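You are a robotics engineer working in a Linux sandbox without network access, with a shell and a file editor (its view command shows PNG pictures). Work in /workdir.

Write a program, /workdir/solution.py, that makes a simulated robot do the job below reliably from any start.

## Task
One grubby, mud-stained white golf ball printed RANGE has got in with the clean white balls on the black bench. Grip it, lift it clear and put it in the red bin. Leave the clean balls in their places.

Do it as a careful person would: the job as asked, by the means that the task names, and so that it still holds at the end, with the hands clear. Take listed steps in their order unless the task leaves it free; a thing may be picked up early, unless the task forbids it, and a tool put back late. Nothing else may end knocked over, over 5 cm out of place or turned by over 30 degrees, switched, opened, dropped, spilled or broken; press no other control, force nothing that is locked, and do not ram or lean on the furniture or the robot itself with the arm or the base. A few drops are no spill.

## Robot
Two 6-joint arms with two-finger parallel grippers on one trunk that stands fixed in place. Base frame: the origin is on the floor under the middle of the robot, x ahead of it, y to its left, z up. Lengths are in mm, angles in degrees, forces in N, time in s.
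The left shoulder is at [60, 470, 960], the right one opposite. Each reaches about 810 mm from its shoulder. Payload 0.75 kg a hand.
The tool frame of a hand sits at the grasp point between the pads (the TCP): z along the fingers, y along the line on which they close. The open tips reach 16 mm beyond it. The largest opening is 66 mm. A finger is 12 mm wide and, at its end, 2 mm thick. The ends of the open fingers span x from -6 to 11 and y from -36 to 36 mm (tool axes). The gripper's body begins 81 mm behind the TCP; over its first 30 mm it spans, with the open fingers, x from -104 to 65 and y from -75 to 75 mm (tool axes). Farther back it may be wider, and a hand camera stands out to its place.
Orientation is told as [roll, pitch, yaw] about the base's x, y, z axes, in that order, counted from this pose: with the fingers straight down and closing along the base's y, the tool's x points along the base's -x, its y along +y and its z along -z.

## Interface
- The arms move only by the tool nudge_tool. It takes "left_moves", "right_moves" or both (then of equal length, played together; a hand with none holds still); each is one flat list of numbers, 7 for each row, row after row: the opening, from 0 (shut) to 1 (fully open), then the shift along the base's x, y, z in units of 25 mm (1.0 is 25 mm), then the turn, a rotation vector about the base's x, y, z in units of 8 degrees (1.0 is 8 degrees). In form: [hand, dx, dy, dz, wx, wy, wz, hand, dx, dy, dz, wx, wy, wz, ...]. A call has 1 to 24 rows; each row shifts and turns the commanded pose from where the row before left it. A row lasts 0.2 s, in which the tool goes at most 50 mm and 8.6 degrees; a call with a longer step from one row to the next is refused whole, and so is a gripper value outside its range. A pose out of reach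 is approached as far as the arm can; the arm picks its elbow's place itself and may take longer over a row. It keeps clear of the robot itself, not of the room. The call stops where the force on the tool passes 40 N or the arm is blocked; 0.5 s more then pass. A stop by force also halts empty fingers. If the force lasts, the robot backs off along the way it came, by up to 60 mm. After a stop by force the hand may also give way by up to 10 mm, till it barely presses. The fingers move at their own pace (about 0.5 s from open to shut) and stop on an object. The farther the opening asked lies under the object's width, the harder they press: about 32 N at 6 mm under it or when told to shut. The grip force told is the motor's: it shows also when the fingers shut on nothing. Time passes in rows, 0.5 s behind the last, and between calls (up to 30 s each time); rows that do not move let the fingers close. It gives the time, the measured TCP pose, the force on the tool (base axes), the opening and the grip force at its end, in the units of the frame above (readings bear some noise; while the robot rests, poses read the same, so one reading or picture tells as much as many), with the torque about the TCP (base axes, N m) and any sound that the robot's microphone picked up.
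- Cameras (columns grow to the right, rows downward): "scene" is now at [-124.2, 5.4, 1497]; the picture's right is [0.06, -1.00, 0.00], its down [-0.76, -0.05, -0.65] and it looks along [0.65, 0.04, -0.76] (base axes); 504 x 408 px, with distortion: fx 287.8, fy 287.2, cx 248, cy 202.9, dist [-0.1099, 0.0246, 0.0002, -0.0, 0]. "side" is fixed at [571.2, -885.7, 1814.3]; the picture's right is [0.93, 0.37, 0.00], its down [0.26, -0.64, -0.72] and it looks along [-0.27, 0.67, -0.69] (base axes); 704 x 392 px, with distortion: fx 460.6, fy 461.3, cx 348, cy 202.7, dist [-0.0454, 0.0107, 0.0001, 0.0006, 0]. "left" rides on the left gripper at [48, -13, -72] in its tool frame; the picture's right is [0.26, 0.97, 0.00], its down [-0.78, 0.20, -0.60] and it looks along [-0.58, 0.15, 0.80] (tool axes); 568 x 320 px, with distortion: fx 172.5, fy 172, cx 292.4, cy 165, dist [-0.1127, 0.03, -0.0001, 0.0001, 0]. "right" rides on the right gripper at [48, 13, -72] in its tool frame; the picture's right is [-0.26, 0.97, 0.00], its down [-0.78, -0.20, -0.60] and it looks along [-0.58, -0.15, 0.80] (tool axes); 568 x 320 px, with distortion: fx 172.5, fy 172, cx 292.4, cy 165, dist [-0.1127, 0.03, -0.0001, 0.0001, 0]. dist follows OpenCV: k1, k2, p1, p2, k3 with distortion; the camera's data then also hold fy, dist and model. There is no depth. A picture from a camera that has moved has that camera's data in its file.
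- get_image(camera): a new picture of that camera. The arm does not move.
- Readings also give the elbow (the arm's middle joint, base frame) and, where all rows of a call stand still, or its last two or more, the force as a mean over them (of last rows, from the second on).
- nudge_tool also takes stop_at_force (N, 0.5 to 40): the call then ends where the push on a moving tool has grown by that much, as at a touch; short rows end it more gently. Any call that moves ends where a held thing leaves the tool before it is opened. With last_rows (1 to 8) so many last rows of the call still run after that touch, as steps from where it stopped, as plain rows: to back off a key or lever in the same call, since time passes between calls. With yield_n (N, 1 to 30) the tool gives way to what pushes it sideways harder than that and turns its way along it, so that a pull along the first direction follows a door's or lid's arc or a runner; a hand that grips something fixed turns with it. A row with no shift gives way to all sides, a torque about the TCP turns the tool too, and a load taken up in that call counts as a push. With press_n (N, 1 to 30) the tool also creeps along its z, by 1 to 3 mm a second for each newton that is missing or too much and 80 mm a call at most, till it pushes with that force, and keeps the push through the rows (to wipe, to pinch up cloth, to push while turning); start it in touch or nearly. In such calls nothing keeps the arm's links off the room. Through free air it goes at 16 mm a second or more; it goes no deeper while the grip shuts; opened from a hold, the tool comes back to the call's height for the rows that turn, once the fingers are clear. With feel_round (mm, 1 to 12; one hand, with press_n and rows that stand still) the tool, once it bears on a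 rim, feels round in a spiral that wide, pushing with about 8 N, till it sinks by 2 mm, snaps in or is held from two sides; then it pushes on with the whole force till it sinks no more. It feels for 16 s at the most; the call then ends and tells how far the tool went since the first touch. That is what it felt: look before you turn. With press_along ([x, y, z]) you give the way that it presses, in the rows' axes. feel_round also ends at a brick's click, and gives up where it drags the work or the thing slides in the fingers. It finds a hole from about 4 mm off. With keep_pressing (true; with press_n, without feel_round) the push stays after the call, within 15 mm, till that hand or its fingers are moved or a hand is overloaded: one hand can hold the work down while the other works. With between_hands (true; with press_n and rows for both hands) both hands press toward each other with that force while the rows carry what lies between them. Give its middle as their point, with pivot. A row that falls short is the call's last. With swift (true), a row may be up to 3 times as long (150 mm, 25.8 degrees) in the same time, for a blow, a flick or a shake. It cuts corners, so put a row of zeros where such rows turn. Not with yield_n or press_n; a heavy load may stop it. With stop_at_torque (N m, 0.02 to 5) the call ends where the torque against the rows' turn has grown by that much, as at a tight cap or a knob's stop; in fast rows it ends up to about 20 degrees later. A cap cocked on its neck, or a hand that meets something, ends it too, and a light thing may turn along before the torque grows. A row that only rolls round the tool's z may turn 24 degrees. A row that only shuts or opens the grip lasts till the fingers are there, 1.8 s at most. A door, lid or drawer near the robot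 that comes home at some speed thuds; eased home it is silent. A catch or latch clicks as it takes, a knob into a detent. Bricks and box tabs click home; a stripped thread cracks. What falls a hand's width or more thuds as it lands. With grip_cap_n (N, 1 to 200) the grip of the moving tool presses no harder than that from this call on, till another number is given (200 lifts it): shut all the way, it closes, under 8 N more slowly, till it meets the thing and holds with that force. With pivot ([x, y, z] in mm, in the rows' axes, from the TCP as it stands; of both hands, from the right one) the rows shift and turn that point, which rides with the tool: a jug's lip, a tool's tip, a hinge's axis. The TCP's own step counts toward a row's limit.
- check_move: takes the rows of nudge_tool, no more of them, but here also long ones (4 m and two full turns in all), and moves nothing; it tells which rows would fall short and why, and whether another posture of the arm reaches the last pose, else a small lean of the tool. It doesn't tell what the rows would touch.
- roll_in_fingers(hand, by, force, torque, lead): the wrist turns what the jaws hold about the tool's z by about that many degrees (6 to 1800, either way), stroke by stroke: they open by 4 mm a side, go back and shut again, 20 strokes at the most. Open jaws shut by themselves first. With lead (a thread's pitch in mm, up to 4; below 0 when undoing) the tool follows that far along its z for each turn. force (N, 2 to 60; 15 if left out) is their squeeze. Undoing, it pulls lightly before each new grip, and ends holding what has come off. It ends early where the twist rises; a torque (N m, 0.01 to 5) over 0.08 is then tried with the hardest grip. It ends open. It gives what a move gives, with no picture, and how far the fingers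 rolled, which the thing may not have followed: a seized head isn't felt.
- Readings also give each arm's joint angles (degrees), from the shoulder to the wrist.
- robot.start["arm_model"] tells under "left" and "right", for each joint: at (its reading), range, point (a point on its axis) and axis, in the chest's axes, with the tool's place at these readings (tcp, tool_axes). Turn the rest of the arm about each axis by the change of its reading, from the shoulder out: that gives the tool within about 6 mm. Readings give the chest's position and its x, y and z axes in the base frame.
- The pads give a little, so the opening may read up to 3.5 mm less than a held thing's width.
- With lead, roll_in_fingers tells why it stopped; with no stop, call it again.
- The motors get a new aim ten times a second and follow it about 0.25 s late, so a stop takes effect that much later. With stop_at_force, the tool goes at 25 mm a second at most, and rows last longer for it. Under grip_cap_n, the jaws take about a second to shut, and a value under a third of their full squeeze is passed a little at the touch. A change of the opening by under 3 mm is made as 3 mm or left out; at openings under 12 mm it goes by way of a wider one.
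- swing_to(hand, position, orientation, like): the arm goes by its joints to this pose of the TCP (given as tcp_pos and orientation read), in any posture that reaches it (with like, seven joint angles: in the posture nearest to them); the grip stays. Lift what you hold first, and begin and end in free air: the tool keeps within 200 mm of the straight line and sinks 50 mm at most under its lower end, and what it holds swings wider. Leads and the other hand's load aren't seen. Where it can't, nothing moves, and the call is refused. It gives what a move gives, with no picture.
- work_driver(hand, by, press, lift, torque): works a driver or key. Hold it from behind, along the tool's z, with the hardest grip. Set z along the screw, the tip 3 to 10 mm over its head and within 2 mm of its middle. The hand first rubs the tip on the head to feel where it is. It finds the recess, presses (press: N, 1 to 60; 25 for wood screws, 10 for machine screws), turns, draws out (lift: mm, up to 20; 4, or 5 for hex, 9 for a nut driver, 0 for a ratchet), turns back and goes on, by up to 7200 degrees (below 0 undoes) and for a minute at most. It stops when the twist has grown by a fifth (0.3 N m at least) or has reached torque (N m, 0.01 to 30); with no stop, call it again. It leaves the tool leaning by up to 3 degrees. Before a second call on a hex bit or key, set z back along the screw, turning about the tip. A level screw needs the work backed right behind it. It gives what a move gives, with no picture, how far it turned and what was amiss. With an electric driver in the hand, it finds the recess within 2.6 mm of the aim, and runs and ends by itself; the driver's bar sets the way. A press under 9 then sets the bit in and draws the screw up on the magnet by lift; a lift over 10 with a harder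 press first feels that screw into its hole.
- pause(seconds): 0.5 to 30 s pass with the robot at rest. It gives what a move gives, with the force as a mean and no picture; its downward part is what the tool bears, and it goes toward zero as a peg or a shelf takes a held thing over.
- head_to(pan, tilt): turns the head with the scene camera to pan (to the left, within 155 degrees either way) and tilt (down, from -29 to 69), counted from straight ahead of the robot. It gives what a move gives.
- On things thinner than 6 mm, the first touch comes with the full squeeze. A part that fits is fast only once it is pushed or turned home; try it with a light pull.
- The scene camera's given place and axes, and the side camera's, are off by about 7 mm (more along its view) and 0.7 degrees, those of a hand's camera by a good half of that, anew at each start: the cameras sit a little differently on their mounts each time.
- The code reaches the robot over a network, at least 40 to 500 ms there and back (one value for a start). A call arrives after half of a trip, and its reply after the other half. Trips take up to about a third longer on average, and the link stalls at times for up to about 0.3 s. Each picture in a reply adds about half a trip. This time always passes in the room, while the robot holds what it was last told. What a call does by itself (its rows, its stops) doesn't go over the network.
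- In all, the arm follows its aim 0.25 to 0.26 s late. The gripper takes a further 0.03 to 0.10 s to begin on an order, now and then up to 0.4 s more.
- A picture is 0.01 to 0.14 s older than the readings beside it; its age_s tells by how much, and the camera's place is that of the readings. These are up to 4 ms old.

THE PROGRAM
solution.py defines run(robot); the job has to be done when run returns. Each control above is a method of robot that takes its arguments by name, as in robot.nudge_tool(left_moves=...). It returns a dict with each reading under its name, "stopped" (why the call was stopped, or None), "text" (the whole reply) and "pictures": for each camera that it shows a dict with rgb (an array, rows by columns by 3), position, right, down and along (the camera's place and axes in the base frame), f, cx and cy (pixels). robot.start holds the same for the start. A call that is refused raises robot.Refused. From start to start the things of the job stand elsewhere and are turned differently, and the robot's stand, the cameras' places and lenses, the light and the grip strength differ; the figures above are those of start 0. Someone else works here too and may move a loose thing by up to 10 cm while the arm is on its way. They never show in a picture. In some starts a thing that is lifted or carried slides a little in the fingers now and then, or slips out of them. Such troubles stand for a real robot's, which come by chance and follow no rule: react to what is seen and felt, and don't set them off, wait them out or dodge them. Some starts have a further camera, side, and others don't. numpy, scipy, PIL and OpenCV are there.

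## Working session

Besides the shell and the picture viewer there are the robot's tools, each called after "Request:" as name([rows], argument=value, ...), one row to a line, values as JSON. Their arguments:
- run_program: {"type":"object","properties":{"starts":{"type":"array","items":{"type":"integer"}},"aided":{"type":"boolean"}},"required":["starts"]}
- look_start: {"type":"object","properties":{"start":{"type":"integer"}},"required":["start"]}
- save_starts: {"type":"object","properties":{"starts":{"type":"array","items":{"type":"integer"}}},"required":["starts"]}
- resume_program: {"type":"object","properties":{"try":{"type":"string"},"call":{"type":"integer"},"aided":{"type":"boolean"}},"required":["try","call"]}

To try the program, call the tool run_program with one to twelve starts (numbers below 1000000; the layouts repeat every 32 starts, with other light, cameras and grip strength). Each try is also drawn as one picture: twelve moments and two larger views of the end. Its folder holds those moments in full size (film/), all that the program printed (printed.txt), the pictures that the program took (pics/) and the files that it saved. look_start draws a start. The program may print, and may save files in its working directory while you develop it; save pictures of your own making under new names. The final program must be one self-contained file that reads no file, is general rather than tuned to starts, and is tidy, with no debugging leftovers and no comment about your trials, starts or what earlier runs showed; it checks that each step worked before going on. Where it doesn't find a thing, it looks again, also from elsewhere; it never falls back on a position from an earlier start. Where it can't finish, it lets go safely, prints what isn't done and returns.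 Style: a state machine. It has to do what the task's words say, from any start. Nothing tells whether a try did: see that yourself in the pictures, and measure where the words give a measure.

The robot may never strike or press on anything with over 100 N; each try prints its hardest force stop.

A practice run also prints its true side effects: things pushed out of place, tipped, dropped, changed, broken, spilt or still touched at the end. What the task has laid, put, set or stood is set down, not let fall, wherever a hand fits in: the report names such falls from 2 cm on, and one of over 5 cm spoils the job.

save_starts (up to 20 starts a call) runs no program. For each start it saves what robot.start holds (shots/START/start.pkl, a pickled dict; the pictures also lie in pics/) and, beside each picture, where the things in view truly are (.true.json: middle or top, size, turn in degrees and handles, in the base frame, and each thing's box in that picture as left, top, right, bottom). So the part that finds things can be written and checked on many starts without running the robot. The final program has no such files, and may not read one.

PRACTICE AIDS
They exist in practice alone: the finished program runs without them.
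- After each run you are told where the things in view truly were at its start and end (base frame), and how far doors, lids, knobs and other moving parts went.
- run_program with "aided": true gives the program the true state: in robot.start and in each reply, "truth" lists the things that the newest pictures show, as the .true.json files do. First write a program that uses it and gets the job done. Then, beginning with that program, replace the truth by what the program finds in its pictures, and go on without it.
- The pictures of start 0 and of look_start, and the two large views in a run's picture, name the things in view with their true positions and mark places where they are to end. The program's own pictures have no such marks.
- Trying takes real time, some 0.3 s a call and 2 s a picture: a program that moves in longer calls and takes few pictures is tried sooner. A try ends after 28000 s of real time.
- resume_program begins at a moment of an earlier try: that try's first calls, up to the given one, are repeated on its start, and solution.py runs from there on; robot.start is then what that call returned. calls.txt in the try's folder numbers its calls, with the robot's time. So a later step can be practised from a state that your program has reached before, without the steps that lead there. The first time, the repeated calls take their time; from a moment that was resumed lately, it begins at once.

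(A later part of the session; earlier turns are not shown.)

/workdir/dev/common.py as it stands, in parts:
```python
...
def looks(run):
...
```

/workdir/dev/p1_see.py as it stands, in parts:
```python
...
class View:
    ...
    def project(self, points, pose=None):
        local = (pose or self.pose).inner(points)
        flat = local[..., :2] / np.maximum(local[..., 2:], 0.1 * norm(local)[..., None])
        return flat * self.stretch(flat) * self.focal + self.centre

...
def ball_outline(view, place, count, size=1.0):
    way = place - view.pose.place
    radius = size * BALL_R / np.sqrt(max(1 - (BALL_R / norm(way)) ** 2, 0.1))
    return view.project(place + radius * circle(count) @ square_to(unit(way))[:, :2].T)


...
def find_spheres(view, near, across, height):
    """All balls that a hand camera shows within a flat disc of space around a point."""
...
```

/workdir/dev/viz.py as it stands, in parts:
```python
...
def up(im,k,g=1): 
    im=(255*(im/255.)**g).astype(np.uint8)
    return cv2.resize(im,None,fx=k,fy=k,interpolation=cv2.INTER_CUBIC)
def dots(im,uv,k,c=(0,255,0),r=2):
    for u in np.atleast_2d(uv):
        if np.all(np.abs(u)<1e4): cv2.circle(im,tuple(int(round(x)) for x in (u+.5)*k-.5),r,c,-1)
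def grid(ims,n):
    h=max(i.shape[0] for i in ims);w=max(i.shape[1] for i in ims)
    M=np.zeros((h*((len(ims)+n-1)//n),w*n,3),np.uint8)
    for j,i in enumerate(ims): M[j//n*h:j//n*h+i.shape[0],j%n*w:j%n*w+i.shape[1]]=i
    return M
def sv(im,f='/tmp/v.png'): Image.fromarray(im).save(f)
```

```bash
cd /workdir && cat dev/p5_job.py
```

```text
# --------------------------------------------------------------------------- the job

PASS_PLACE = np.array([420.0, 0.0, CARRY_Z + 10])
MOST_VISITS = 10
# How far off the bin's place and the hand's turn may be before and after a first sighting.
HEAD_DOUBT = np.array([16.0, 11.0, 4.0, 3.0, 3.0, 3.0])
HAND_DOUBT = np.array([5.0, 5.0, 4.0, 1.8, 1.8, 1.5])


def ball_near(arm, place, within):
    """Where a hand's camera shows a ball near a place, or None."""
    view, tool = arm.look()
    spheres = find_spheres(view, place, within, within)
    note("ball_near", [(tool.inner(s.place), s.place - place, s.support, s.mud, s.light) for s in spheres])  #DBG
    return next((s.place for s in spheres
                 if s.support > 0.5 and norm(s.place - place) < 1.3 * within), None)


def in_bin(place, pose):
    local = pose.inner(place)
    return np.all(np.abs(local[:2]) < BIN_HALF - 5) and local[2] < BIN_HEIGHT


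class Job:
    """The state machine. Each state is a method that returns the next state, or None at the end."""

    def __init__(self, robot):
        self.body = Body(robot)
        self.arm = self.body.arms[0]    # the arm at work
        self.bin = None                 # its pose as the head sees it
        self.ball = None                # where the stained ball was seen last
        self.picked = False             # whether it has left its place in the tray
        self.clean = np.zeros((0, 3))   # the clean balls around that place
        self.leads = []                 # places where it may be, still to be inspected
        self.ruled_out = []
        self.near_bin = None            # the bin's pose as the hand at work sees it
        self.way_in = None              # waypoints over the bin and at its floor
        self.visits = Counter()

    def run(self):
        state = self.survey
        while state:
            self.visits[state] += 1
            note("STATE", state.__name__)  #DBG
            if self.visits[state] > MOST_VISITS:
                return self.give_up(state.__name__)
            try:
                state = state()
            except (Setback, self.body.robot.Refused) as reason:
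                print(f"{state.__name__}: {reason}")
                state = self.recover

    # ----- what the states share

    def locate_bin(self):
        poses = (find_bin(view, hidden, self.bin) for view, hidden in self.body.overviews())
        return next((pose for pose in poses if pose), None)

    def sight_bin(self, guesses, doubt):
        """Fix the bin's place as the working hand's camera has it; tells whether that worked."""
        arm = self.arm
        view, tool = arm.look()
        hidden = hidden_by_fingers(view, tool, arm.reading("width"), arm.seat)
        fits = [refine_bin(view, hidden, guess, tool.place, doubt) for guess in guesses]
        best = max(fit[2] for fit in fits)
        pose, error, quality = next(fit for fit in fits if fit[2] > best - 0.15)
        note("sight_bin", [f[2] for f in fits], pose.place, arm.twist + error)  #DBG
        if quality < max(0.75 - 0.05 * self.visits[self.carry], 0.45):
            return False
        self.near_bin = pose
        arm.correct(error)
        return True

    def clearance(self, points):
        """Distance to the bench, the bin, the clean balls and the tray under them."""
        gap = np.minimum(points[..., 2] - BENCH_Z, bin_distance(points, self.bin))
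        for place in self.clean[np.argsort(norm(self.clean - self.ball))[:8]]:
            tray = box_distance(points, place - (TRAY_BALL_Z - BENCH_Z) * UP, TRAY_AROUND_BALL)
            gap = np.minimum.reduce([gap, tray, norm(points - place) - BALL_R])
        return gap

    def check_hold(self):
        """Make sure that the ball is in the fingers, and note where it sits in them."""
        arm = self.arm
        if not arm.holds_ball():
            raise Setback("the ball is not in the fingers")
        seen = ball_near(arm, arm.waypoint()[:3], 12)
        if seen is not None:
            arm.seat = arm.tool().inner(seen) * [1, 0, 1]

    def square_with_tray(self, tool, grid, cells):
        """Use the level, regular tray to correct the hand's reading and to place its balls."""
        square = 90 * np.round(turn_between(np.eye(3), grid.axes)[2] / 90)
        error = np.clip(turn_between(grid.axes, turn(square * UP)), -8, 8)
        self.arm.correct(error)
        mend = tool.moved(0, error) @ tool.inverse()
        low, high = cells.min(0), cells.max(0) + 1
        cells = np.mgrid[low[0]:high[0], low[1]:high[1], 0:1].reshape(3, -1).T
        places = (mend @ grid).outer(cells * TRAY_PITCH)
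        self.ball = mend.outer(self.ball)
        self.clean = places[norm(places - self.ball) > BALL_R]
        note("tray", error, self.ball, len(cells), len(self.clean))  #DBG

    # ----- the states

    def survey(self):
        """Find the bin and the places where the stained ball may be."""
        for arm in self.body.arms:
            arm.park()
        self.bin = self.locate_bin()
        if self.bin is None:
            return self.survey
        for view, hidden in self.body.overviews():
            leads = stains(view, hidden)[:3]
            if self.picked:
                leads += lone_balls(view, hidden)[:2]
                leads += [self.bin.outer(np.array([0, y, BIN_FLOOR + BALL_R])) for y in (-50, 50)]
            self.leads = [lead for lead in leads
                          if all(norm(lead - place) > 40 for place in self.ruled_out)]
            if self.leads:
                return self.inspect
        self.ruled_out = []
        return self.survey

    def inspect(self):
        """Look at each lead from close by, till the stained ball shows."""
        for lead in self.leads:
            arm = self.arm = min(self.body.arms, key=lambda a: norm(lead - SHOULDER[a.side]))
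            self.body.other(arm).park()
            arm.opening, arm.seat = FULL_OPENING, SEAT
            tilt = np.interp(norm(lead - SHOULDER[arm.side]), [500, 750], [5, 45])
            arm.settle(overhead(arm, np.r_[lead, outward(arm, lead, tilt, 15)]), 25, 35)
            view, tool = arm.look()
            spheres = find_spheres(view, lead, 130, 45)
            note("inspect", lead, [(s.place, s.support, s.mud, s.light) for s in sorted(spheres, key=lambda s: -s.mud)])  #DBG
            ball = max((s for s in spheres if s.support > 0.6), key=lambda s: s.mud, default=None)
            if ball and ball.mud > (0.07 if self.picked else 0.13):
                self.ball, self.ruled_out = ball.place, []
                if in_bin(self.ball, self.bin):
                    return self.finish
                tray = fit_tray(view, spheres)
                if tray:
                    self.square_with_tray(tool, *tray)
                elif not self.picked:
                    self.clean = np.reshape([s.place for s in spheres if s is not ball], (-1, 3))
                return self.approach
            self.ruled_out.append(lead)
        return self.survey

    def approach(self):
        """Bring the open fingers around the ball, looking again on the way."""
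        arm = self.arm
        stance, merit = plan_grasp(arm, self.ball, self.clearance)
        note("grasp", stance, merit)  #DBG
        if merit < -6:
            raise Setback("no hand gets at the ball")
        arm.opening = NARROW_OPENING
        arm.settle(overhead(arm, np.r_[self.ball, stance]))
        arm.way_out = overhead(arm, np.r_[self.ball, stance])
        self.close_in(arm, stance, ((100, 8), (50, 3), (24, 2), (0, 1.5)))
        return self.grip

    def close_in(self, arm, stance, stages):
        """Near the ball in stages of (distance, accuracy), and find it anew after each."""
        for distance, accuracy in stages:
            arm.settle(backed_off(np.r_[self.ball, stance], distance), accuracy, 6 + distance / 8)
            seen = ball_near(arm, self.ball, 12 + distance / 4)
            if seen is None:
                raise Setback("the ball is not where it was")
            self.ball = seen
        arm.settle(np.r_[self.ball, stance], 3, 6)
        if norm(arm.waypoint()[:3] - self.ball) > 6:
            raise Setback("the fingers did not get around the ball")

    def grip(self):
        self.arm.set_opening(0)
        self.picked = True
        if not self.arm.holds_ball():
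            raise Setback("the fingers missed the ball")
        return self.lift

    def lift(self):
        self.arm.withdraw()
        self.check_hold()
        return self.choose_hand

    def choose_hand(self):
        """Keep the ball in this hand if it gets to the bin's floor about as well as the other."""
        arm = self.arm
        pose = self.locate_bin()
        if pose is not self.bin:
            arm.settle(np.r_[PASS_PLACE + [0, SHOULDER[arm.side][1] / 2, 0], 10, 0, 0])
            pose = self.locate_bin()
            if pose is None:
                return self.choose_hand
            self.bin = pose
        *self.way_in, merit = plan_release(arm, arm.seat, self.bin)
        note("own merit", pose.place, merit)  #DBG
        if merit < 11:
            *other_way, other_merit = plan_release(self.body.other(arm), SEAT, self.bin)
            if other_merit > merit + 1.5:
                self.way_in = other_way
                return self.hand_over
        return self.carry

    def hand_over(self):
        """Pass the ball to the other hand, whose fingers close across those that hold it."""
        giver, taker = self.arm, self.body.other(self.arm)
        inward = -np.sign(SHOULDER[giver.side][1])
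        giver.settle(np.r_[PASS_PLACE, 0, 60 * inward, 90 * inward], 15)
        self.ball, stance = giver.waypoint()[:3], np.array([0, -60 * inward, 0])
        taker.opening, taker.seat = FULL_OPENING, SEAT
        taker.settle(backed_off(np.r_[self.ball, stance], 100), 20, 30)
        taker.way_out = taker.waypoint()
        self.close_in(taker, stance, ((100, 20), (40, 3), (0, 1.5)))
        taker.set_opening(0)
        if not taker.holds_ball():
            raise Setback("the other hand missed the ball")
        self.arm, taker.way_out = taker, None
        giver.way_out = backed_off(giver.waypoint(), 60)
        giver.set_opening(FULL_OPENING)
        giver.park()
        self.check_hold()
        return self.carry

    def carry(self):
        """Take the ball to where the hand's camera sees the whole bin."""
        heading = self.way_in[0][5] + (-20, 0, 20)[self.visits[self.carry] % 3]
        self.arm.settle(viewpoint(self.arm, self.bin, heading), 12)
        if self.locate_bin() is not self.bin:
            return self.choose_hand
        self.check_hold()
        either_way_round = [self.bin, self.bin.moved(0, 180 * UP)]
        return self.aim if self.sight_bin(either_way_round, HEAD_DOUBT) else self.carry

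    def aim(self):
        """Hold the ball over the bin and look at the bin once more from there."""
        arm, planned = self.arm, self.near_bin
        high, low, merit = plan_release(arm, arm.seat, planned)
        note("release", high, low, merit)  #DBG
        arm.settle(high, 12, 14)
        if self.locate_bin() is not self.bin:
            return self.choose_hand
        if not self.sight_bin([planned], HAND_DOUBT):
            return self.carry
        shift = self.near_bin.place - planned.place
        self.way_in = np.array([high, low]) + np.r_[shift, 0, 0, 0]
        return self.lower if norm(shift) < 8 + 2 * self.visits[self.aim] else self.aim

    def lower(self):
        """Take the ball down to the bin's floor."""
        arm, (high, low) = self.arm, self.way_in
        arm.way_out = high
        if arm.follow(high, low) > 8 + 5 * self.visits[self.lower]:
            raise Setback("the hand did not get down into the bin")
        pose = self.locate_bin()
        if pose and not in_bin(arm.waypoint()[:3], pose):
            raise Setback("the bin is not around the ball")
        return self.release

    def release(self):
        self.ball = self.arm.waypoint()[:3]
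        self.arm.set_opening(NARROW_OPENING)
        if self.arm.reading("width") < 2 * BALL_R + 3:
            return self.release
        return self.verify

    def verify(self):
        """See that the ball stays behind as the hand draws back, and that the bin stands."""
        arm, (high, low) = self.arm, self.way_in
        arm.follow(low, low + 0.3 * (high - low))
        seen = ball_near(arm, np.r_[self.ball[:2], BENCH_Z + BIN_FLOOR + BALL_R], 50)
        arm.park()
        if seen is None or not in_bin(seen, self.near_bin) or self.locate_bin() is not self.bin:
            return self.survey
        return self.finish

    def finish(self):
        for arm in self.body.arms:
            arm.park()
        print("Done: the stained ball lies in the red bin.")

    def recover(self):
        """Get the hands clear, then go on from wherever the ball is now."""
        self.body.wait(1.5)
        if not self.arm.holds_ball() and self.body.other(self.arm).holds_ball():
            self.arm = self.body.other(self.arm)
        for arm in self.body.arms:
            if arm is not self.arm or not arm.holds_ball():
                arm.set_opening(max(arm.opening, NARROW_OPENING))
                arm.park()
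        return self.lift if self.arm.holds_ball() else self.survey

    def give_up(self, step):
        """Lay the ball on a free part of the bench if it is in a hand, and draw back."""
        print(f"Not done: the stained ball is not known to be in the bin; '{step}' kept failing.")
        arm = self.arm
        try:
            if arm.holds_ball():
                arm.withdraw()
                places = np.mgrid[360:481:40, -160:361:40, 0:1].reshape(3, -1).T + (BENCH_Z + BALL_R) * UP
                room = np.minimum(norm(places - self.bin.place), 260) - norm(places - SHOULDER[arm.side]) / 2
                self.ball = places[room.argmax()]
                low = np.r_[self.ball, plan_grasp(arm, self.ball, self.clearance)[0]]
                arm.settle(overhead(arm, low))
                arm.way_out = arm.waypoint()
                arm.follow(arm.way_out, low)
                arm.set_opening(NARROW_OPENING)
            for arm in self.body.arms:
                arm.park()
        except (Setback, self.body.robot.Refused) as reason:
            print(f"The hands may not be clear: {reason}")


def run(robot):
    Job(robot).run()
```

```bash
cd /workdir && cat dev/p2_bin.py dev/p3_plan.py
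```

```text
# --------------------------------------------------------------------------- seeing the bin

BIN_RIM = np.array([75.0, 117.2, 123.8])        # its corners, in its own axes
BIN_FOOT = np.array([71.0, 112.0, 0.0])
BIN_FLOOR_CORNER = np.array([67.4, 110.3, 5.5])
BIN_NOTCH = np.array([63.0, -117.2, 65.8])      # where the low wall meets a corner post


def bin_pose(x, y, yaw):
    return Pose([x, y, BENCH_Z], turn(UP * yaw))


def along_edges(edges):
    """Points along the edges of the bin's one half and their mirror images, and how each runs."""
    rows = [np.r_[point, unit(b - a)] for a, b in edges
            for point in np.linspace(a, b, int(norm(b - a) / 9) + 2)[1:-1]]
    return np.hsplit(np.vstack([rows, np.multiply(rows, [-1, 1, 1] * 2)]), 2)


FRONT, MIDDLE = np.array([1, -1, 1]), np.array([0, 1, 1])
OUTER_EDGES = along_edges([
    (BIN_FOOT, BIN_FOOT * FRONT), (BIN_FOOT, BIN_FOOT * MIDDLE), (BIN_FOOT, BIN_RIM - [1, 1, 0]),
    (BIN_RIM, BIN_RIM * FRONT), (BIN_RIM, BIN_RIM * MIDDLE),
    (BIN_FOOT * FRONT, (BIN_RIM - [1, 1, 0]) * FRONT),
    (BIN_NOTCH, BIN_NOTCH * MIDDLE), (BIN_NOTCH, np.r_[BIN_NOTCH[:2], BIN_RIM[2]])])
FLOOR_EDGES = along_edges([
    (BIN_FLOOR_CORNER, BIN_FLOOR_CORNER * FRONT), (BIN_FLOOR_CORNER, BIN_FLOOR_CORNER * MIDDLE),
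    (BIN_FLOOR_CORNER * FRONT, BIN_FLOOR_CORNER * FRONT * MIDDLE)])


def cast_at_bin(eye, rays):
    """Which rays (in the bin's axes) meet it, and which enter it through its open top or front."""
    slope = (BIN_RIM - BIN_FOOT) / BIN_RIM[2]
    faces = np.array([[0, 0, 1], [0, -1, -slope[1]], [0, 1, -slope[1]],
                      [1, 0, -slope[0]], [-1, 0, -slope[0]], [0, 0, -1]])
    limits = np.array([BIN_RIM[2], BIN_FOOT[1], BIN_FOOT[1], BIN_FOOT[0], BIN_FOOT[0], 0])
    rate = faces @ rays.T + 1e-9
    reach = (limits - faces @ eye)[:, None] / rate
    enter, leave = np.where(rate < 0, reach, 0).max(0), np.where(rate > 0, reach, 1e9).min(0)

    def is_open(distance):
        x, y, z = (eye + rays * distance[:, None]).T
        top = (z > BIN_RIM[2] - 0.01) & (np.abs(x) < BIN_RIM[0] - 3)
        front = (-y - slope[1] * z > BIN_FOOT[1] - 0.01) & (z > BIN_NOTCH[2])
        return top | (front & (np.abs(x) < BIN_NOTCH[0]))

    enters = (enter < leave) & is_open(enter)
    return (enter < leave) & ~(enters & is_open(leave)), enters


def red_region(view):
    """The pixels of the bin's red with what they enclose, and a smooth measure of redness."""
    red, green, blue = np.moveaxis(blur(view.rgb, 0.7), 2, 0)
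    redness = red - np.maximum(green, blue) - np.maximum(green - blue, 0)
    mask = ((redness > 0.3 * (red + 20)) & (red > 45)).astype(np.uint8)
    outlines = cv2.findContours(mask, cv2.RETR_EXTERNAL, cv2.CHAIN_APPROX_SIMPLE)[0]
    mask = np.zeros_like(mask)
    cv2.drawContours(mask, [c for c in outlines if cv2.contourArea(c) > 40], -1, 1, -1)
    inside = cv2.erode(mask, np.ones((5, 5))) > 0
    return mask, np.where(inside, np.maximum(redness, 70), redness)


def match_edges(view, hidden, image, pose, edges, reach):
    """Pair edges of a bin at a pose with the picture's: model points, pixels, normals, success."""
    camera = pose.inverse() @ view.pose
    pixels, normals = outline_normals(view, *edges, camera)
    depth = camera.inner(edges[0])[:, 2]
    seen = view.shows(pixels, 5) & (depth > 20) & (sample(hidden, pixels) == 0)
    points, pixels, normals = edges[0][seen], pixels[seen], normals[seen]
    step = normals * np.maximum(1.5, 4 * view.focal[0] / depth[seen, None])

    def cast(steps):
        return cast_at_bin(camera.place, view.rays(pixels + steps * step, camera))

    if edges is FLOOR_EDGES:
        due = cast(-4)[1] & cast(4)[1]
        outward = np.sum((pixels - view.project(points * [0.98, 0.98, 1], camera)) * normals, 1) > 0
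    else:
        outward = cast(-1)[0]
        due = outward != cast(1)[0]
    normals = np.where(outward[:, None], normals, -normals)
    found, strength = nearest_edges(image, pixels, normals, reach)
    falls = sample(image, found - normals) > sample(image, found + normals)
    paired = falls & (strength > 10) & (sample(hidden, found) == 0)
    return points[due], found[due], normals[due], paired[due]


def settle_bin(view, hidden, pose_for, spread, start):
    """Fit pose_for(change) to the bin's edges: the change and the share of the edges met."""
    # The bin is redder than what lies around it, and its floor is paler than its walls.
    layers = (red_region(view)[1], OUTER_EDGES), (blur(view.rgb[..., 1:].sum(2), 1.0), FLOOR_EDGES)
    change = start
    for reach in (7, 5, 3, 2.5):
        matches = [match_edges(view, hidden, image, pose_for(change), edges, reach)
                   for image, edges in layers]
        points, found, normals, paired = (np.concatenate(part) for part in zip(*matches))

        def misses(c):
            return np.sum((view.project(pose_for(c).outer(points)) - found) * normals, 1)[paired]

        # The prior comes in many small parts, so that the robust loss does not weaken it.
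        change = least_squares(lambda c: np.r_[misses(c), np.tile(c / spread, 150) / 15], change,
                               loss="cauchy", f_scale=0.7, x_scale=spread).x
    return change, np.sum(np.abs(misses(change)) < 1.5) / max(len(paired), 10)


def overlap_scorer(view, hidden, near, radius, step):
    """A function that tells how well a bin's pose covers the red around a point."""
    pixels = view.pixel_grid(step).reshape(-1, 2)
    rays = view.rays(pixels)
    used = (sample(hidden, pixels) == 0) & (norm(np.cross(rays, near - view.pose.place)) < radius)
    rays, red = rays[used], sample(red_region(view)[0], pixels[used]) > 0

    def overlap(pose):
        hit = cast_at_bin(pose.inner(view.pose.place), rays @ pose.axes)[0]
        return np.sum(hit & red) / max(np.sum(hit | red), 1)

    return overlap


def find_bin(view, hidden, known=None):
    """The bin's pose from a picture of the whole bench (the known one, if it fits), or None."""
    _, _, stats, middles = cv2.connectedComponentsWithStats(red_region(view)[0])
    places = view.on_level(middles[1:], BENCH_Z + BIN_HEIGHT / 2)
    areas = stats[1:, cv2.CC_STAT_AREA] * (norm(places[:, :2]) < 1100)
    if not np.any(areas > 300):
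        return None
    near = places[areas.argmax()]
    overlap = overlap_scorer(view, hidden, near, 220, 3)

    def score(samples):
        return np.array([overlap(bin_pose(*s)) for s in samples])

    guesses = [climb(score, [*near[:2], yaw], [25, 25, 20], 4, 50) for yaw in range(0, 360, 60)]
    rough, cover = max((climb(score, guess, [6, 6, 4], 4, 40)
                        for guess, _ in sorted(guesses, key=lambda g: -g[1])[:3]), key=lambda g: g[1])

    def pose_for(change):
        return bin_pose(*(rough + change))

    change, met = settle_bin(view, hidden, pose_for, np.array([30.0, 30.0, 10.0]), np.zeros(3))
    pose = pose_for(change)
    note("find_bin", cover, met, known and overlap(known), pose.place)  #DBG
    if known and (overlap(known) > max(cover - 0.06, 0.7) or (
            norm(pose.place - known.place) < 15 and abs(pose.axes[:, 0] @ known.axes[:, 0]) > 0.99)):
        return known
    return pose if cover > 0.7 and met > 0.5 else None


def refine_bin(view, hidden, rough, tcp, spread):
    """From a hand camera: the bin's pose, the hand's turn from its reading, the fit's quality."""
    def pose_for(change):
        back = turn(-change[3:])
        return Pose(tcp + back @ (rough.place + change[:3] - tcp), back @ rough.axes)

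    overlap = overlap_scorer(view, hidden, rough.outer(UP * 60), 230, 6)
    start, _ = climb(lambda samples: np.array([overlap(pose_for(s)) for s in samples])
                     - 0.002 * np.sum((samples / spread) ** 2, 1), np.zeros(6), spread, 6, 80)
    change, met = settle_bin(view, hidden, pose_for, spread, start)
    note("refine_bin", overlap(pose_for(change)), met, change)  #DBG
    quality = met * overlap(pose_for(change)) * np.all(np.abs(change / spread) < 4)
    return rough.moved(change[:3]), change[3:], quality


# --------------------------------------------------------------------------- the robot's shape

def finger_points(opening, sign):
    """Points on a finger's surface, in the tool's axes."""
    points = []
    for z in (16, 11, 6, 0, -7, -15, -25, -37, -50, -65, -78):
        low = np.interp(-z, [-16, 50, 60], [-3, -26, -20])
        high = np.interp(-z, [-16, 30, 48, 60], [8, 17, 29, 20])
        inner = np.interp(-z, [-16, 55], [0, 7])
        outer = np.interp(-z, [-16, 40], [2.5, 27])
        points += [[x, sign * (opening / 2 + y), z] for x, y in
                   ((low, inner), (high, inner), (low, outer), (high, outer), ((low + high) / 2, outer))]
    return np.array(points)


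def hand_spheres(side, opening):
    """Spheres (x, y, z, radius) that make up a hand, in the tool's axes."""
    fingers = np.vstack([finger_points(opening, sign) for sign in (-1, 1)])
    rail = [[x, y, z, 5] for x in (-14, 14) for y in np.linspace(-71, 71, 11) for z in (-86, -99)]
    cameras = [[54, 15 if side == "right" else -15, -85, 14], [28, 0, -97, 12],
               [-70, 0, -128, 24], [-95, 0, -118, 26]]
    wrist = [[-15, 0, -122, 32], [-12, 0, -145, 32], [-10, 0, -170, 34], [-5, 0, -200, 38]]
    return np.vstack([np.c_[fingers, np.zeros(len(fingers))], rail, cameras, wrist])


def hidden_by_fingers(view, tool, opening, ball):
    """The pixels of a hand camera that its fingers and the ball in them cover."""
    mask = np.zeros(view.rgb.shape[:2], np.uint8)
    outlines = [] if ball is None else [ball_outline(view, tool.outer(ball), 24, 1.1)]
    for sign in (-1, 1):
        pixels = view.project(tool.outer(finger_points(opening, sign)))
        outlines += [pixels[i:i + 10] for i in range(0, len(pixels) - 5, 5)]
    for outline in outlines:
        hull = cv2.convexHull(np.clip(outline, -3000, 3000).astype(np.int32))
        cv2.fillConvexPoly(mask, hull, 1)
    return cv2.dilate(mask, np.ones((7, 7)))


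def hidden_by_spheres(view, spheres):
    mask = np.zeros(view.rgb.shape[:2], np.uint8)
    depths = view.pose.inner(spheres[:, :3])[:, 2]
    for pixel, depth, radius in zip(view.project(spheres[:, :3]), depths, spheres[:, 3]):
        if depth > 60 and view.shows(pixel, -100):
            size = int(view.focal[0] * (radius + 18) / depth) + 1
            cv2.circle(mask, (int(pixel[0]), int(pixel[1])), size, 1, -1)
    return mask


# --------------------------------------------------------------------------- planning
# A waypoint is six numbers: the place of the ball's seat between the fingers, and a stance.

SEAT = np.array([2.3, 0.0, 8.5])        # where a ball is held, in the tool's axes
PAST_THE_BALL = np.array([0.0, -160.0, 290.0])      # a point in free sight, in a hand camera's axes
NARROW_OPENING = 52.0
EASY_STRAIN = 1.5                       # up to here the elbow is well bent
BIN_INSIDE = np.array([67.0, 106.0, 108.0])     # to its side, back and front walls
CARRY_Z = BENCH_Z + BIN_HEIGHT + BALL_R + 35


def bin_distance(points, pose, wall=4.0):
    """Distance to the walls of the bin, taken as 2 * wall thick from their inner faces."""
    local = pose.inner(points)
    local[..., 0] = np.abs(local[..., 0])
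    side, back, front = BIN_INSIDE + wall
    return np.minimum.reduce([
        box_distance(local, [side, wall, 0], [wall, BIN_HALF[1] + wall, BIN_HEIGHT]),
        box_distance(local, [0, back, 0], [side, wall, BIN_HEIGHT]),
        box_distance(local, [0, -front, 0], [side + wall, wall, BIN_LOW_WALL])])


def hand_at(arm, waypoints, seat):
    """The hand's spheres (centres, radii) at waypoints, and how much each strains the arm."""
    axes = lean(waypoints[:, 3:])
    spheres = hand_spheres(arm.side, NARROW_OPENING)
    centres = (spheres[:, :3] - seat) @ np.swapaxes(axes, 1, 2) + waypoints[:, None, :3]
    wrist = waypoints[:, :3] - axes @ seat - WRIST_TO_TCP * axes[..., 2] @ turn(arm.twist)
    stretch = np.interp(norm(wrist - SHOULDER[arm.side]),
                        [0, 330, 560, 587, 597, 1597], [330, 0, 0, EASY_STRAIN, 7, 3000])
    beyond = [norm(waypoints[:, 3:5]) - 68, np.abs(waypoints[:, 5] - bearing(arm.side, wrist)) - 125]
    return centres, spheres[:, 3], stretch + 3 * np.maximum(beyond, 0).sum(0)


def outward(arm, place, tilt, roll=0.0):
    """The stance that leans away from the shoulder."""
    return np.r_[tilt * unit((place - SHOULDER[arm.side])[:2]), bearing(arm.side, place) + roll]


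def backed_off(waypoint, distance):
    return waypoint - np.r_[distance * lean(waypoint[3:])[:, 2], 0, 0, 0]


def overhead(arm, waypoint):
    """A waypoint at carrying height, in easy reach, with the fingers pointing at the given one."""
    rise = (CARRY_Z - waypoint[2]) / np.cos(np.radians(norm(waypoint[3:5])))
    inward = np.r_[-outward(arm, waypoint[:3], 1)[:2], 0, 0, 0, 0]
    options = backed_off(waypoint, rise) + np.arange(0, 100, 4)[:, None] * inward
    return options[np.maximum(hand_at(arm, options, SEAT)[2], EASY_STRAIN / 2).argmin()]


def viewpoint(arm, bin_, heading):
    """A waypoint from which the hand's camera sees the whole bin past the ball that it holds."""
    middle = bin_.outer(UP * BIN_HEIGHT * 0.6)
    tilt = np.interp(norm(middle - SHOULDER[arm.side]), [280, 780], [3, 53])
    stance = np.r_[outward(arm, middle, tilt)[:2], heading]
    aim = arm.mount.outer(PAST_THE_BALL)
    return np.r_[middle - lean(stance) @ (aim - arm.seat), stance]


def plan_grasp(arm, ball, distance):
    """The stance that keeps the hand farthest from all else on its way in, and its merit."""
    backs = np.array([0.0, 12.0, 30.0, 70.0])

    def merit(stances):
        places = ball - lean(stances)[:, None, :, 2] * backs[:, None]
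        path = np.concatenate([places, stances[:, None] + 0 * places], -1).reshape(-1, 6)
        centres, radii, strain = hand_at(arm, path, SEAT)
        gap = (distance(centres) - radii).reshape(len(stances), -1).min(1)
        ease = norm(stances[:, :2]) + 0.3 * np.abs(stances[:, 2] - bearing(arm.side, ball))
        return np.minimum(gap, 12) - strain.reshape(len(stances), -1).max(1) - 0.02 * ease

    return max((climb(merit, outward(arm, ball, 25, roll), [18, 18, 25], 7, 90)
                for roll in (-80, -25, 25, 80)), key=lambda plan: plan[1])


def plan_release(arm, seat, bin_):
    """The way into the bin: a waypoint over it, one at its floor or nearest to it, their merit."""
    share = np.linspace(0, 1, 7)[:, None]
    floor = BIN_FLOOR + BALL_R

    def ends(samples):
        inside = np.clip(samples[:, :3], [-45, -85, 0], [45, 85, 140])
        low = np.c_[bin_.outer(inside + floor * UP), samples[:, 3:6]]
        high = low + np.c_[samples[:, 6:8], CARRY_Z - low[:, 2], samples[:, 8:], np.zeros(len(low))]
        return high, low

    def merit(samples):
        high, low = ends(samples)
        path = (low[:, None] + (high - low)[:, None] * share).reshape(-1, 6)
        centres, radii, strain = hand_at(arm, path, seat)
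        gap = np.minimum((bin_distance(centres, bin_, 100) - radii).min(1),
                         bin_distance(path[:, :3], bin_, 100) - BALL_R)
        gap = gap.reshape(len(samples), -1).min(1)
        over_floor = (centres[::len(share), :, 2] - radii).min(1) - bin_.place[2] - BIN_FLOOR
        ease = norm(samples[:, 3:5]) + norm(samples[:, 8:]) + 0.3 * norm(samples[:, 6:8])
        strain = strain.reshape(len(samples), -1)
        return (np.interp(gap, [-100, 4, 9, 18], [-600, 0, 10, 15]) - 0.02 * ease
                - 2 * np.maximum(4 - over_floor, 0) - 0.6 * strain.max(1) - strain.mean(1)
                - np.interp(samples[:, 2], [-100, 0, 10, 30, 140], [1, 0, 3, 20, 240]))

    spread = np.array([18, 35, 15, 12, 12, 20, 20, 20, 8, 8])
    through_front = 35 * np.r_[bin_.axes[:2, 1], 0]
    starts = [np.r_[0, 0, 8, stance, -stance[:2], outward(arm, bin_.place, 8)[:2]]
              for roll in (-100, -60, -20, 20, 60, 100)
              for stance in (outward(arm, bin_.place, 18, roll),
                             outward(arm, bin_.place, 5, roll) + through_front)]
    rough = sorted((climb(merit, start, spread, 8, 100) for start in starts), key=lambda p: -p[1])
    best, score = max((climb(merit, start, spread / 3, 18, 140) for start, _ in rough[:3]),
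                      key=lambda plan: plan[1])
    high, low = ends(best[None])
    return high[0], low[0], score
```

```bash
cd /workdir && cat dev/p4_arm.py dev/p9_dbg.py dev/x_trouble.py dev/sum.py dev/common.py dev/ed.py; ls; ls runs 2>/dev/null | head -30
```

```text
# --------------------------------------------------------------------------- the robot

FRICTION_PLAY = 50.0        # how far a command may run ahead before the arm must have followed
HEAD_POSES = [(0, 42), (-22, 40), (22, 40), (0, 58)]


class Setback(Exception):
    """A step did not work."""


class Arm:
    """One arm, with what its camera has shown about the errors of its readings."""

    def __init__(self, body, side):
        self.body, self.side = body, side
        self.twist = np.zeros(3)        # how far the hand is turned from its reading
        self.seat = SEAT
        self.opening = FULL_OPENING
        self.way_out = None             # the free waypoint from which it went into a tight place
        self.told_mount = self.tool().inverse() @ View(body.robot.start["pictures"][side]).pose
        self.mount, self.mount_quality = self.told_mount, 0.4

    def reading(self, name):
        return np.array(self.body.readings[f"{self.side}_{name}"])

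    def tool(self):
        axes = Rotation.from_euler("xyz", self.reading("orientation"), degrees=True).as_matrix()
        return Pose(self.reading("tcp_pos"), turn(self.twist) @ axes @ FINGERS_DOWN)

    def waypoint(self):
        tool = self.tool()
        return np.r_[tool.outer(self.seat), stance_of(tool.axes, bearing(self.side, tool.place))]

    def holds_ball(self):
        return self.opening == 0 and 25 < self.reading("width") < 2 * BALL_R + 4

    def spheres(self):
        """Spheres that make up the whole arm, in the base frame."""
        tool, hand = self.tool(), hand_spheres(self.side, self.reading("width"))
        hand = np.vstack([hand, np.r_[self.seat, BALL_R]])
        joints = SHOULDER[self.side], self.reading("elbow"), tool.outer(-WRIST_TO_TCP * UP)
        links = np.vstack([np.linspace(*joints[:2], 10), np.linspace(*joints[1:], 10)])
        return np.vstack([np.c_[tool.outer(hand[:, :3]), hand[:, 3]],
                          np.c_[links, np.full(len(links), 40)]])

    def look(self):
        """A picture from the hand's camera, and the pose of the tool as it was taken."""
        view = self.body.look(self.side)
        tool = (view.pose @ self.told_mount.inverse()).moved(0, self.twist)
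        if self.mount_quality < 0.85 and self.opening > 0:
            mount, quality = calibrate_mount(view, self.told_mount, self.reading("width"))
            note("mount", self.side, mount.place, quality)  #DBG
            if quality > self.mount_quality:
                self.mount, self.mount_quality = mount, quality
        view.pose = tool @ self.mount
        return view, tool

    def correct(self, rotvec):
        self.twist = turn_between(np.eye(3), turn(rotvec) @ turn(self.twist))

    def play(self, steps):
        """Send rows of shifts and turns; tells whether all of them ran."""
        rows = np.c_[np.full(len(steps), self.opening / FULL_OPENING), steps]
        for part in np.array_split(rows, np.ceil(len(rows) / 24)):
            moves = {f"{self.side}_moves": part.ravel().tolist()}
            self.body.readings = self.body.robot.nudge_tool(**moves)
            if self.body.readings["stopped"]:
                note("STOP", self.body.readings["stopped"][:150])  #DBG
                return False
        return True

    def set_opening(self, opening):
        self.opening = opening
        self.play(np.zeros((5, 6)))

    def travel(self, goal, step):
        """Send the hand straight to a waypoint at step mm a row; tells whether no stop came."""
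        start, laden = self.waypoint(), self.holds_ball()
        count = max(norm((goal - start)[:3]) / step, norm((goal - start)[3:]) / 6, 1)
        path = np.linspace(start, goal, int(np.ceil(count)) + 1)
        axes = lean(path[:, 3:])
        shifts = np.diff(path[:, :3] - axes @ self.seat, axis=0)
        turns = turn_between(axes[:-1], axes[1:]) @ turn(self.twist)
        through = self.play(np.vstack([np.c_[shifts / 25, turns / 8], np.zeros((2, 6))]))
        if not through:
            self.set_opening(self.opening)
        if laden and not self.holds_ball():
            raise Setback("the ball slipped out of the fingers")
        return through

    def miss(self, goal):
        return norm((goal - self.waypoint()) * [1, 1, 1, 0.4, 0.4, 0.4])

    def settle(self, goal, within=25.0, step=20.0):
        """Go to a waypoint and make up for what the soft joints fall short."""
        for _ in range(5):
            if self.miss(goal) < within:
                return
            self.travel(goal, step)
        if self.miss(goal) > within + 12:
            raise Setback(f"the {self.side} hand did not get to its place")

    def follow(self, start, goal):
        """Creep along a line, back onto it at each stride; gives the distance left at the end."""
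        length, way = norm((goal - start)[:3]), unit((goal - start)[:3])
        left = (goal - self.waypoint())[:3] @ way
        owed = stalls = stops = 0
        while left > 1.5 and owed < FRICTION_PLAY and stalls < (2 if left < 8 else 6) and stops < 8:
            stride = min(left, 14.0)
            through = self.travel(goal + (start - goal) * min((left - stride) / length, 1), 8)
            before, left = left, (goal - self.waypoint())[:3] @ way
            owed = owed + stride - (before - left) if through else 0
            stalls = stalls + 1 if before - left < 1 else 0
            stops += not through
        return left

    def withdraw(self):
        if self.way_out is not None:
            if self.miss(self.way_out) > 25:
                self.follow(self.waypoint(), self.way_out)
                self.settle(self.way_out)
            self.way_out = None

    def park(self):
        self.withdraw()
        if abs(self.waypoint()[1]) < 420:
            self.settle(np.r_[SHOULDER[self.side] + [240, 0, 200], 10, 0, 0], 40, 35)


class Body:
    """The robot with its latest readings."""

    def __init__(self, robot):
        self.robot, self.readings = robot, robot.start
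        self.arms = [Arm(self, side) for side in ("left", "right")]

    def look(self, camera):
        return View(self.robot.get_image(camera=camera)["pictures"][camera])

    def overviews(self):
        """Pictures of the bench from one viewpoint after another, and what the arms hide."""
        viewpoints = [("scene", head) for head in HEAD_POSES]
        if "side" in self.robot.start["pictures"]:
            viewpoints.append(("side", None))
        for camera, head in viewpoints:
            if head and norm(np.subtract(self.readings["head pan, tilt"], head)) > 2:
                self.readings = self.robot.head_to(pan=head[0], tilt=head[1])
            view = self.look(camera)
            yield view, hidden_by_spheres(view, np.vstack([arm.spheres() for arm in self.arms]))

    def wait(self, seconds):
        self.readings = self.robot.pause(seconds=seconds)

    def other(self, arm):
        return self.arms[1 - self.arms.index(arm)]




import pickle as _pk, traceback as _tb
np.set_printoptions(suppress=True, precision=1, linewidth=250, legacy='1.25')
_OUT=[]; _LOG=[]
def _fmt(a):
    if isinstance(a,(list,tuple)): return '('+' '.join(_fmt(x) for x in a)+')'
    if isinstance(a,(float,np.floating)): return '%.2f'%a
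    return ' '.join(str(a).split())
def note(*a): _OUT.append(' '.join(_fmt(x) for x in a)); _LOG.append(('note',_OUT[-1]))
class _Spy:
    def __init__(s,r): s._r=r; s.start=r.start; s.Refused=r.Refused; s.n=0; _LOG.append(('start',r.start))
    def __getattr__(s,name):
        def call(**kw):
            r=getattr(s._r,name)(**kw); s.n+=1; _LOG.append((name,r))
            if name=='get_image':
                note('  #%d pic'%s.n,kw['camera'],*[(t['name'][:6],np.array(t['centre']),t['yaw']) for t in r.get('truth',[])[:2]])
            return r
        return call
_travel=Arm.travel
def _t(self,goal,*a,**k):
    try: return _travel(self,goal,*a,**k)
    finally: note('  #%d'%self.body.robot.n,self.side[0],'t',self.body.readings['t'],goal,'err',self.waypoint()-goal,'F',self.reading('contact_force'),'w',self.reading('width'),self.body.readings['stopped'] or '')
Arm.travel=_t
_so=Arm.set_opening
def _s(self,o,*a,**k):
    try: _so(self,o,*a,**k)
    finally: note('  #%d'%self.body.robot.n,self.side[0],'open',o,self.waypoint(),'F',self.reading('contact_force'),'w',self.reading('width'),self.reading('grasp_force'),self.body.readings['stopped'] or '')
Arm.set_opening=_s
_lk=Arm.look
def _l(self):
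    v,t=_lk(self); _LOG.append(('look',dict(side=self.side,cam=(v.pose.place,v.pose.axes),tool=(t.place,t.axes),width=float(self.reading('width')),seat=self.seat,opening=self.opening,twist=self.twist.copy()))); return v,t
Arm.look=_l
_sb=Job.sight_bin
def _sbb(self,*a):
    _LOG.append(('bin',(self.bin.place,self.bin.axes))); return _sb(self,*a)
Job.sight_bin=_sbb
_run=run
def run(robot):
    try: _run(_Spy(robot))
    except Exception: note(_tb.format_exc()); print(_tb.format_exc()[-600:])
    finally:
        open('out.txt','w').write('\n'.join(_OUT)+'\n'); _pk.dump(_LOG,open('log.pkl','wb'))

_SC={440:('drop',22),497:('drop',60),362:('pass',),341:('high',),509:('lay',-95,0,921.5),368:('lay',-10,70,921.5),465:('lay',25.7,-77,968),453:('bin',)}
def _run(robot):
    sc=_SC[int(next(t for t in robot.start['truth'] if 'bin' in t['name'])['centre'][0])];note('SCENARIO',sc)
    job=Job(robot);done=[]
    def let_go(arm):
        done.append(1);arm.set_opening(52);job.body.wait(1);arm.set_opening(0)
    if sc[0]=='drop':
        def lift():
            if not done:
                a=job.arm;w=a.waypoint();a.follow(w,backed_off(w,sc[1]));let_go(a)
            return Job.lift(job)
        job.lift=lift
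    if sc[0]=='pass':
        def close_in(arm,*a):
            if arm is not job.arm and not done: let_go(job.arm)
            return Job.close_in(job,arm,*a)
        job.close_in=close_in
    if sc[0]=='high':
        def lower():
            if not done: let_go(job.arm)
            return Job.lower(job)
        job.lower=lower
    if sc[0]=='bin':
        def carry():
            if not done: done.append(1);job.bin=job.bin.moved(np.array([50,-60,0]))
            return Job.carry(job)
        job.carry=carry
    if sc[0]=='lay':
        def choose_hand():
            a=job.arm;job.ball=np.r_[job.ball[:2]+sc[1:3],sc[3]]
            low=np.r_[job.ball,plan_grasp(a,job.ball,job.clearance)[0]]
            a.settle(overhead(a,low));a.way_out=a.waypoint();a.follow(a.way_out,low);a.set_opening(52);a.withdraw();a.park()
        job.choose_hand=choose_hand;job.run();note('FRESH JOB')
        rd=job.body.readings;job=Job(robot);job.body.readings=rd
    job.run()
import sys,glob,re,os
for d in sorted(glob.glob(f'/workdir/runs/{sys.argv[1]}_*'),key=lambda d:int(d.split('start')[1])):
    t=open(d+'/out.txt').read();L=t.split('\n')
    st=''.join(l.split()[1][:3]+' ' for l in L if l.startswith('STATE')).replace('sur ins app gri lif cho','P').replace('car aim low rel ver fin','Q')
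    g=[l.split()[-1] for l in L if l.startswith('grasp')];r=[l.split()[-1] for l in L if l.startswith('release')]
    bins=list(dict.fromkeys(re.findall(r'reject \[ ?([-\d]+)\. +([-\d]+)\. +\d+\.\] ([-\d]+)',t)))
    sb=[re.search(r'\((.*?)\)',l).group(1) for l in L if l.startswith('sight_bin')]
    i=t.find('STATE release');z=re.findall(r'golf b \[[^\]]* (\d+)\.\]',t[:i].split('pic')[-1])[:1] if i>0 else ''
    print(d.split('start')[1],st,'g',*g,'r',*r,'sb',sb,'stops',t.count('STOP'),'z',*z,'mount',*[l.split()[-1] for l in L if l.startswith('mount')],'BIN '+str(bins) if len(bins)>1 else '','CRASH' if 'Traceback' in t else '')
import sys,json,time,glob; sys.path.insert(0,'/workdir/dev')
from viz import *
def note(*a): pass
exec(''.join(open(f).read() for f in sorted(glob.glob('/workdir/dev/p[0-5]_*.py'))))
np.set_printoptions(suppress=True,precision=1,linewidth=200,legacy='1.25')
def looks(run):
    L=pickle.load(open(f'/workdir/runs/{run}/log.pkl','rb'));n=0;state=None;scene_bin=None
    for tag,r in L:
        if tag=='note':
            if r.startswith('STATE'): state=r.split()[1]
        elif tag=='bin': scene_bin=Pose(*r)
        elif tag=='look':
            v=View(last['pictures'][r['side']]);v.pose=Pose(*r['cam'])
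            yield dict(r,n=n,view=v,tool=Pose(*r['tool']),state=state,truth=last.get('truth'),bin=scene_bin);scene_bin=None
        elif tag!='start': n+=1;last=r
def sub(f,a,b):
    t=open('/workdir/dev/'+f).read(); assert a in t,a; open('/workdir/dev/'+f,'w').write(t.replace(a,b))
def cut(f,a,b,new):
    t=open('/workdir/dev/'+f).read(); i=t.index(a); j=t.index(b,i) if b else len(t); open('/workdir/dev/'+f,'w').write(t[:i]+new+t[j:])
__pycache__
dev
pics
runs
shots
solution.py
start0
002_start0
003_start2
003_start3
003_start5
003_start9
004_start5
005_start1
005_start10
005_start12
005_start13
005_start15
005_start16
005_start18
005_start3
005_start4
005_start5
005_start6
005_start8
006_start2
006_start3
007_start12
007_start13
007_start3
007_start4
008_start0
008_start1
008_start12
008_start13
008_start5
008_start8
```

```bash
cd /workdir && cat dev/viz.py | head -40; grep -n "inspect\|FRESH" runs/012_start18/out.txt | cut -c1-330 | head -30
```

```text
import numpy as np, cv2, pickle, sys
sys.path.insert(0,'/workdir/dev')
from lib0 import *
from PIL import Image
def proj(p,X):
    X=np.atleast_2d(X)-p['position']
    x,y,z=X@p['right'],X@p['down'],X@p['along']
    x=x/z;y=y/z;k1,k2,p1,p2,k3=p['dist'];r=x*x+y*y;s=1+k1*r+k2*r*r
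    return np.stack([p['f']*(x*s+2*p1*x*y+p2*(r+2*x*x))+p['cx'],p['fy']*(y*s+p1*(r+2*y*y)+2*p2*x*y)+p['cy']],1)
def up(im,k,g=1): 
    im=(255*(im/255.)**g).astype(np.uint8)
    return cv2.resize(im,None,fx=k,fy=k,interpolation=cv2.INTER_CUBIC)
def dots(im,uv,k,c=(0,255,0),r=2):
    for u in np.atleast_2d(uv):
        if np.all(np.abs(u)<1e4): cv2.circle(im,tuple(int(round(x)) for x in (u+.5)*k-.5),r,c,-1)
def grid(ims,n):
    h=max(i.shape[0] for i in ims);w=max(i.shape[1] for i in ims)
    M=np.zeros((h*((len(ims)+n-1)//n),w*n,3),np.uint8)
    for j,i in enumerate(ims): M[j//n*h:j//n*h+i.shape[0],j%n*w:j%n*w+i.shape[1]]=i
    return M
def sv(im,f='/tmp/v.png'): Image.fromarray(im).save(f)
6:STATE inspect
10:inspect [ 649.6 -153. 945. ] (([ 664.5 -157.9 940.3] 0.89 0.21 82.23) ([ 664.5 -209.8 943.5] 0.93 0.02 172.59) ([ 666.3 -261.4 945.2] 0.94 0.01 154.54) ([ 717.4 -155.7 940.2] 0.79 0.01 197.47) ([ 711.2 -208.6 947. ] 0.74 0.00 187.57) ([ 763.6 -155.2 943.3] 0.75 0.00 200.12) ([ 718.9 -259.6 944.5] 0.78 -0.01 173.64))
80:FRESH JOB
85:STATE inspect
89:inspect [ 712.6 -238.5 945. ] (([ 666.1 -314.9 943.6] 1.00 0.03 152.53) ([ 660.6 -212.5 942.5] 0.89 0.02 172.67) ([ 663.1 -263.2 943.2] 0.97 0.01 169.98) ([ 710.6 -158.9 940.2] 0.94 0.01 181.29) ([ 764.1 -208.4 941.5] 0.89 0.01 194.30) ([ 764.9 -259.9 943.7] 0.75 -0.00 185.24) ([ 762.1 -156.9 939.7] 0.78 -0.00 173.73) ([ 719.
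99:STATE inspect
102:inspect [ 693.7 -285.6 945. ] (([ 665.8 -365.4 944.4] 0.93 0.03 114.75) ([ 661. -262.5 942.5] 0.92 0.02 180.64) ([ 658.9 -211. 941. ] 0.93 0.02 157.41) ([ 664.9 -314. 941.6] 0.94 0.02 155.02) ([ 762.8 -259.1 942.8] 0.78 -0.00 176.81) ([ 761.9 -310.3 945.7] 0.78 -0.00 177.76) ([ 718.7 -414.5 946. ] 0.83 -0.00 145.69) ([ 716.2
116:STATE inspect
119:inspect [ 711.8 -236.9 945. ] (([ 686.7 -236.8 965.1] 0.74 0.09 117.28) ([ 666.1 -314.9 943.5] 0.99 0.03 147.24) ([ 660.8 -212.3 942.3] 0.89 0.02 165.11) ([ 663. -263.3 943.2] 0.99 0.02 159.02) ([ 710.7 -158.9 940.4] 0.89 0.01 170.86) ([ 763. -208.8 942.4] 0.88 0.00 188.89) ([ 763.7 -259.9 944.4] 0.75 -0.00 179.78) ([ 764.2 
129:STATE inspect
132:inspect [ 693.7 -285.6 945. ] (([ 665.9 -365.5 944. ] 0.94 0.03 116.69) ([ 658.3 -211.7 941.9] 0.90 0.02 150.44) ([ 660.6 -262.7 942.9] 0.93 0.02 177.18) ([ 664.6 -314.1 941.8] 0.96 0.01 151.25) ([ 762.5 -207. 940.2] 0.78 0.01 176.55) ([ 762.6 -310.2 945. ] 0.76 0.00 168.67) ([ 763.3 -258.6 942.3] 0.82 -0.00 169.46) ([ 713.9
146:STATE inspect
149:inspect [ 711.4 -237.9 945. ] (([ 686.9 -236.6 965.1] 0.76 0.09 120.49) ([ 666.1 -315. 943.5] 0.99 0.03 149.06) ([ 661.1 -211.7 941.3] 0.94 0.02 170.15) ([ 663. -263.2 943.2] 1.00 0.01 162.96) ([ 710.7 -158.8 940.3] 1.00 0.01 172.24) ([ 764.6 -259.9 943.8] 0.78 -0.00 179.95) ([ 760.2 -157.9 941.1] 0.75 -0.00 164.03) ([ 718.8
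159:STATE inspect
162:inspect [ 693.7 -285.6 945. ] (([ 723.5 -198.3 927.4] 0.68 0.08 139.98) ([ 665.8 -365.3 944.1] 0.93 0.03 104.40) ([ 658. -212.1 942.7] 0.89 0.02 140.04) ([ 660.6 -262.5 942.8] 0.92 0.02 166.94) ([ 664.8 -313.9 941.6] 0.96 0.02 141.70) ([ 758. -209.1 942.9] 0.76 0.01 165.38) ([ 764.3 -310.1 943.9] 0.79 0.00 158.27) ([ 762. -2
176:STATE inspect
179:inspect [ 712. -236.4 945. ] (([ 687.6 -236.5 964.8] 0.72 0.09 113.47) ([ 666.3 -314.8 943.7] 0.94 0.03 136.81) ([ 661.5 -211.7 941.5] 0.93 0.02 159.80) ([ 663.5 -263. 943. ] 0.94 0.01 152.37) ([ 710.2 -159.3 941. ] 0.96 0.01 165.34) ([ 768.3 -206.9 939.4] 0.75 0.01 177.91) ([ 761.2 -157.5 940.9] 0.79 0.00 163.23) ([ 765.1 -
```

```bash
cd /workdir && cat > /tmp/a.py <<'E'
exec(open('/workdir/dev/common.py').read())
L=[l for l in looks('012_start18') if l['state']=='inspect']
ims=[]
for l,lead in zip(L[:4],([649.6,-153,945],[712.6,-238.5,945],[693.7,-285.6,945],[711.8,-236.9,945])):
    v=l['view'];lead=np.array(lead,float)
    S=find_spheres(v,lead,130,45)
    im=up(v.rgb,3)
    for s in S: dots(im,ball_outline(v,s.place,40),3,(0,255,0) if s.mud<.07 else (255,0,0),1)
    c=(v.project(lead)*3).astype(int)
    ims.append(im[max(c[1]-200,0):c[1]+200,max(c[0]-300,0):c[0]+300])
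    print([(s.place.round(),round(s.support,2),round(s.mud,2)) for s in S if s.support<0.72 or s.mud>.05])
sv(grid(ims,2))
E
python3 /tmp/a.py
```

```text
[(array([ 665., -158.,  940.]), 0.89, 0.21)]
[]
[]
[(array([ 754., -200.,  902.]), 0.71, 0.12)]
```

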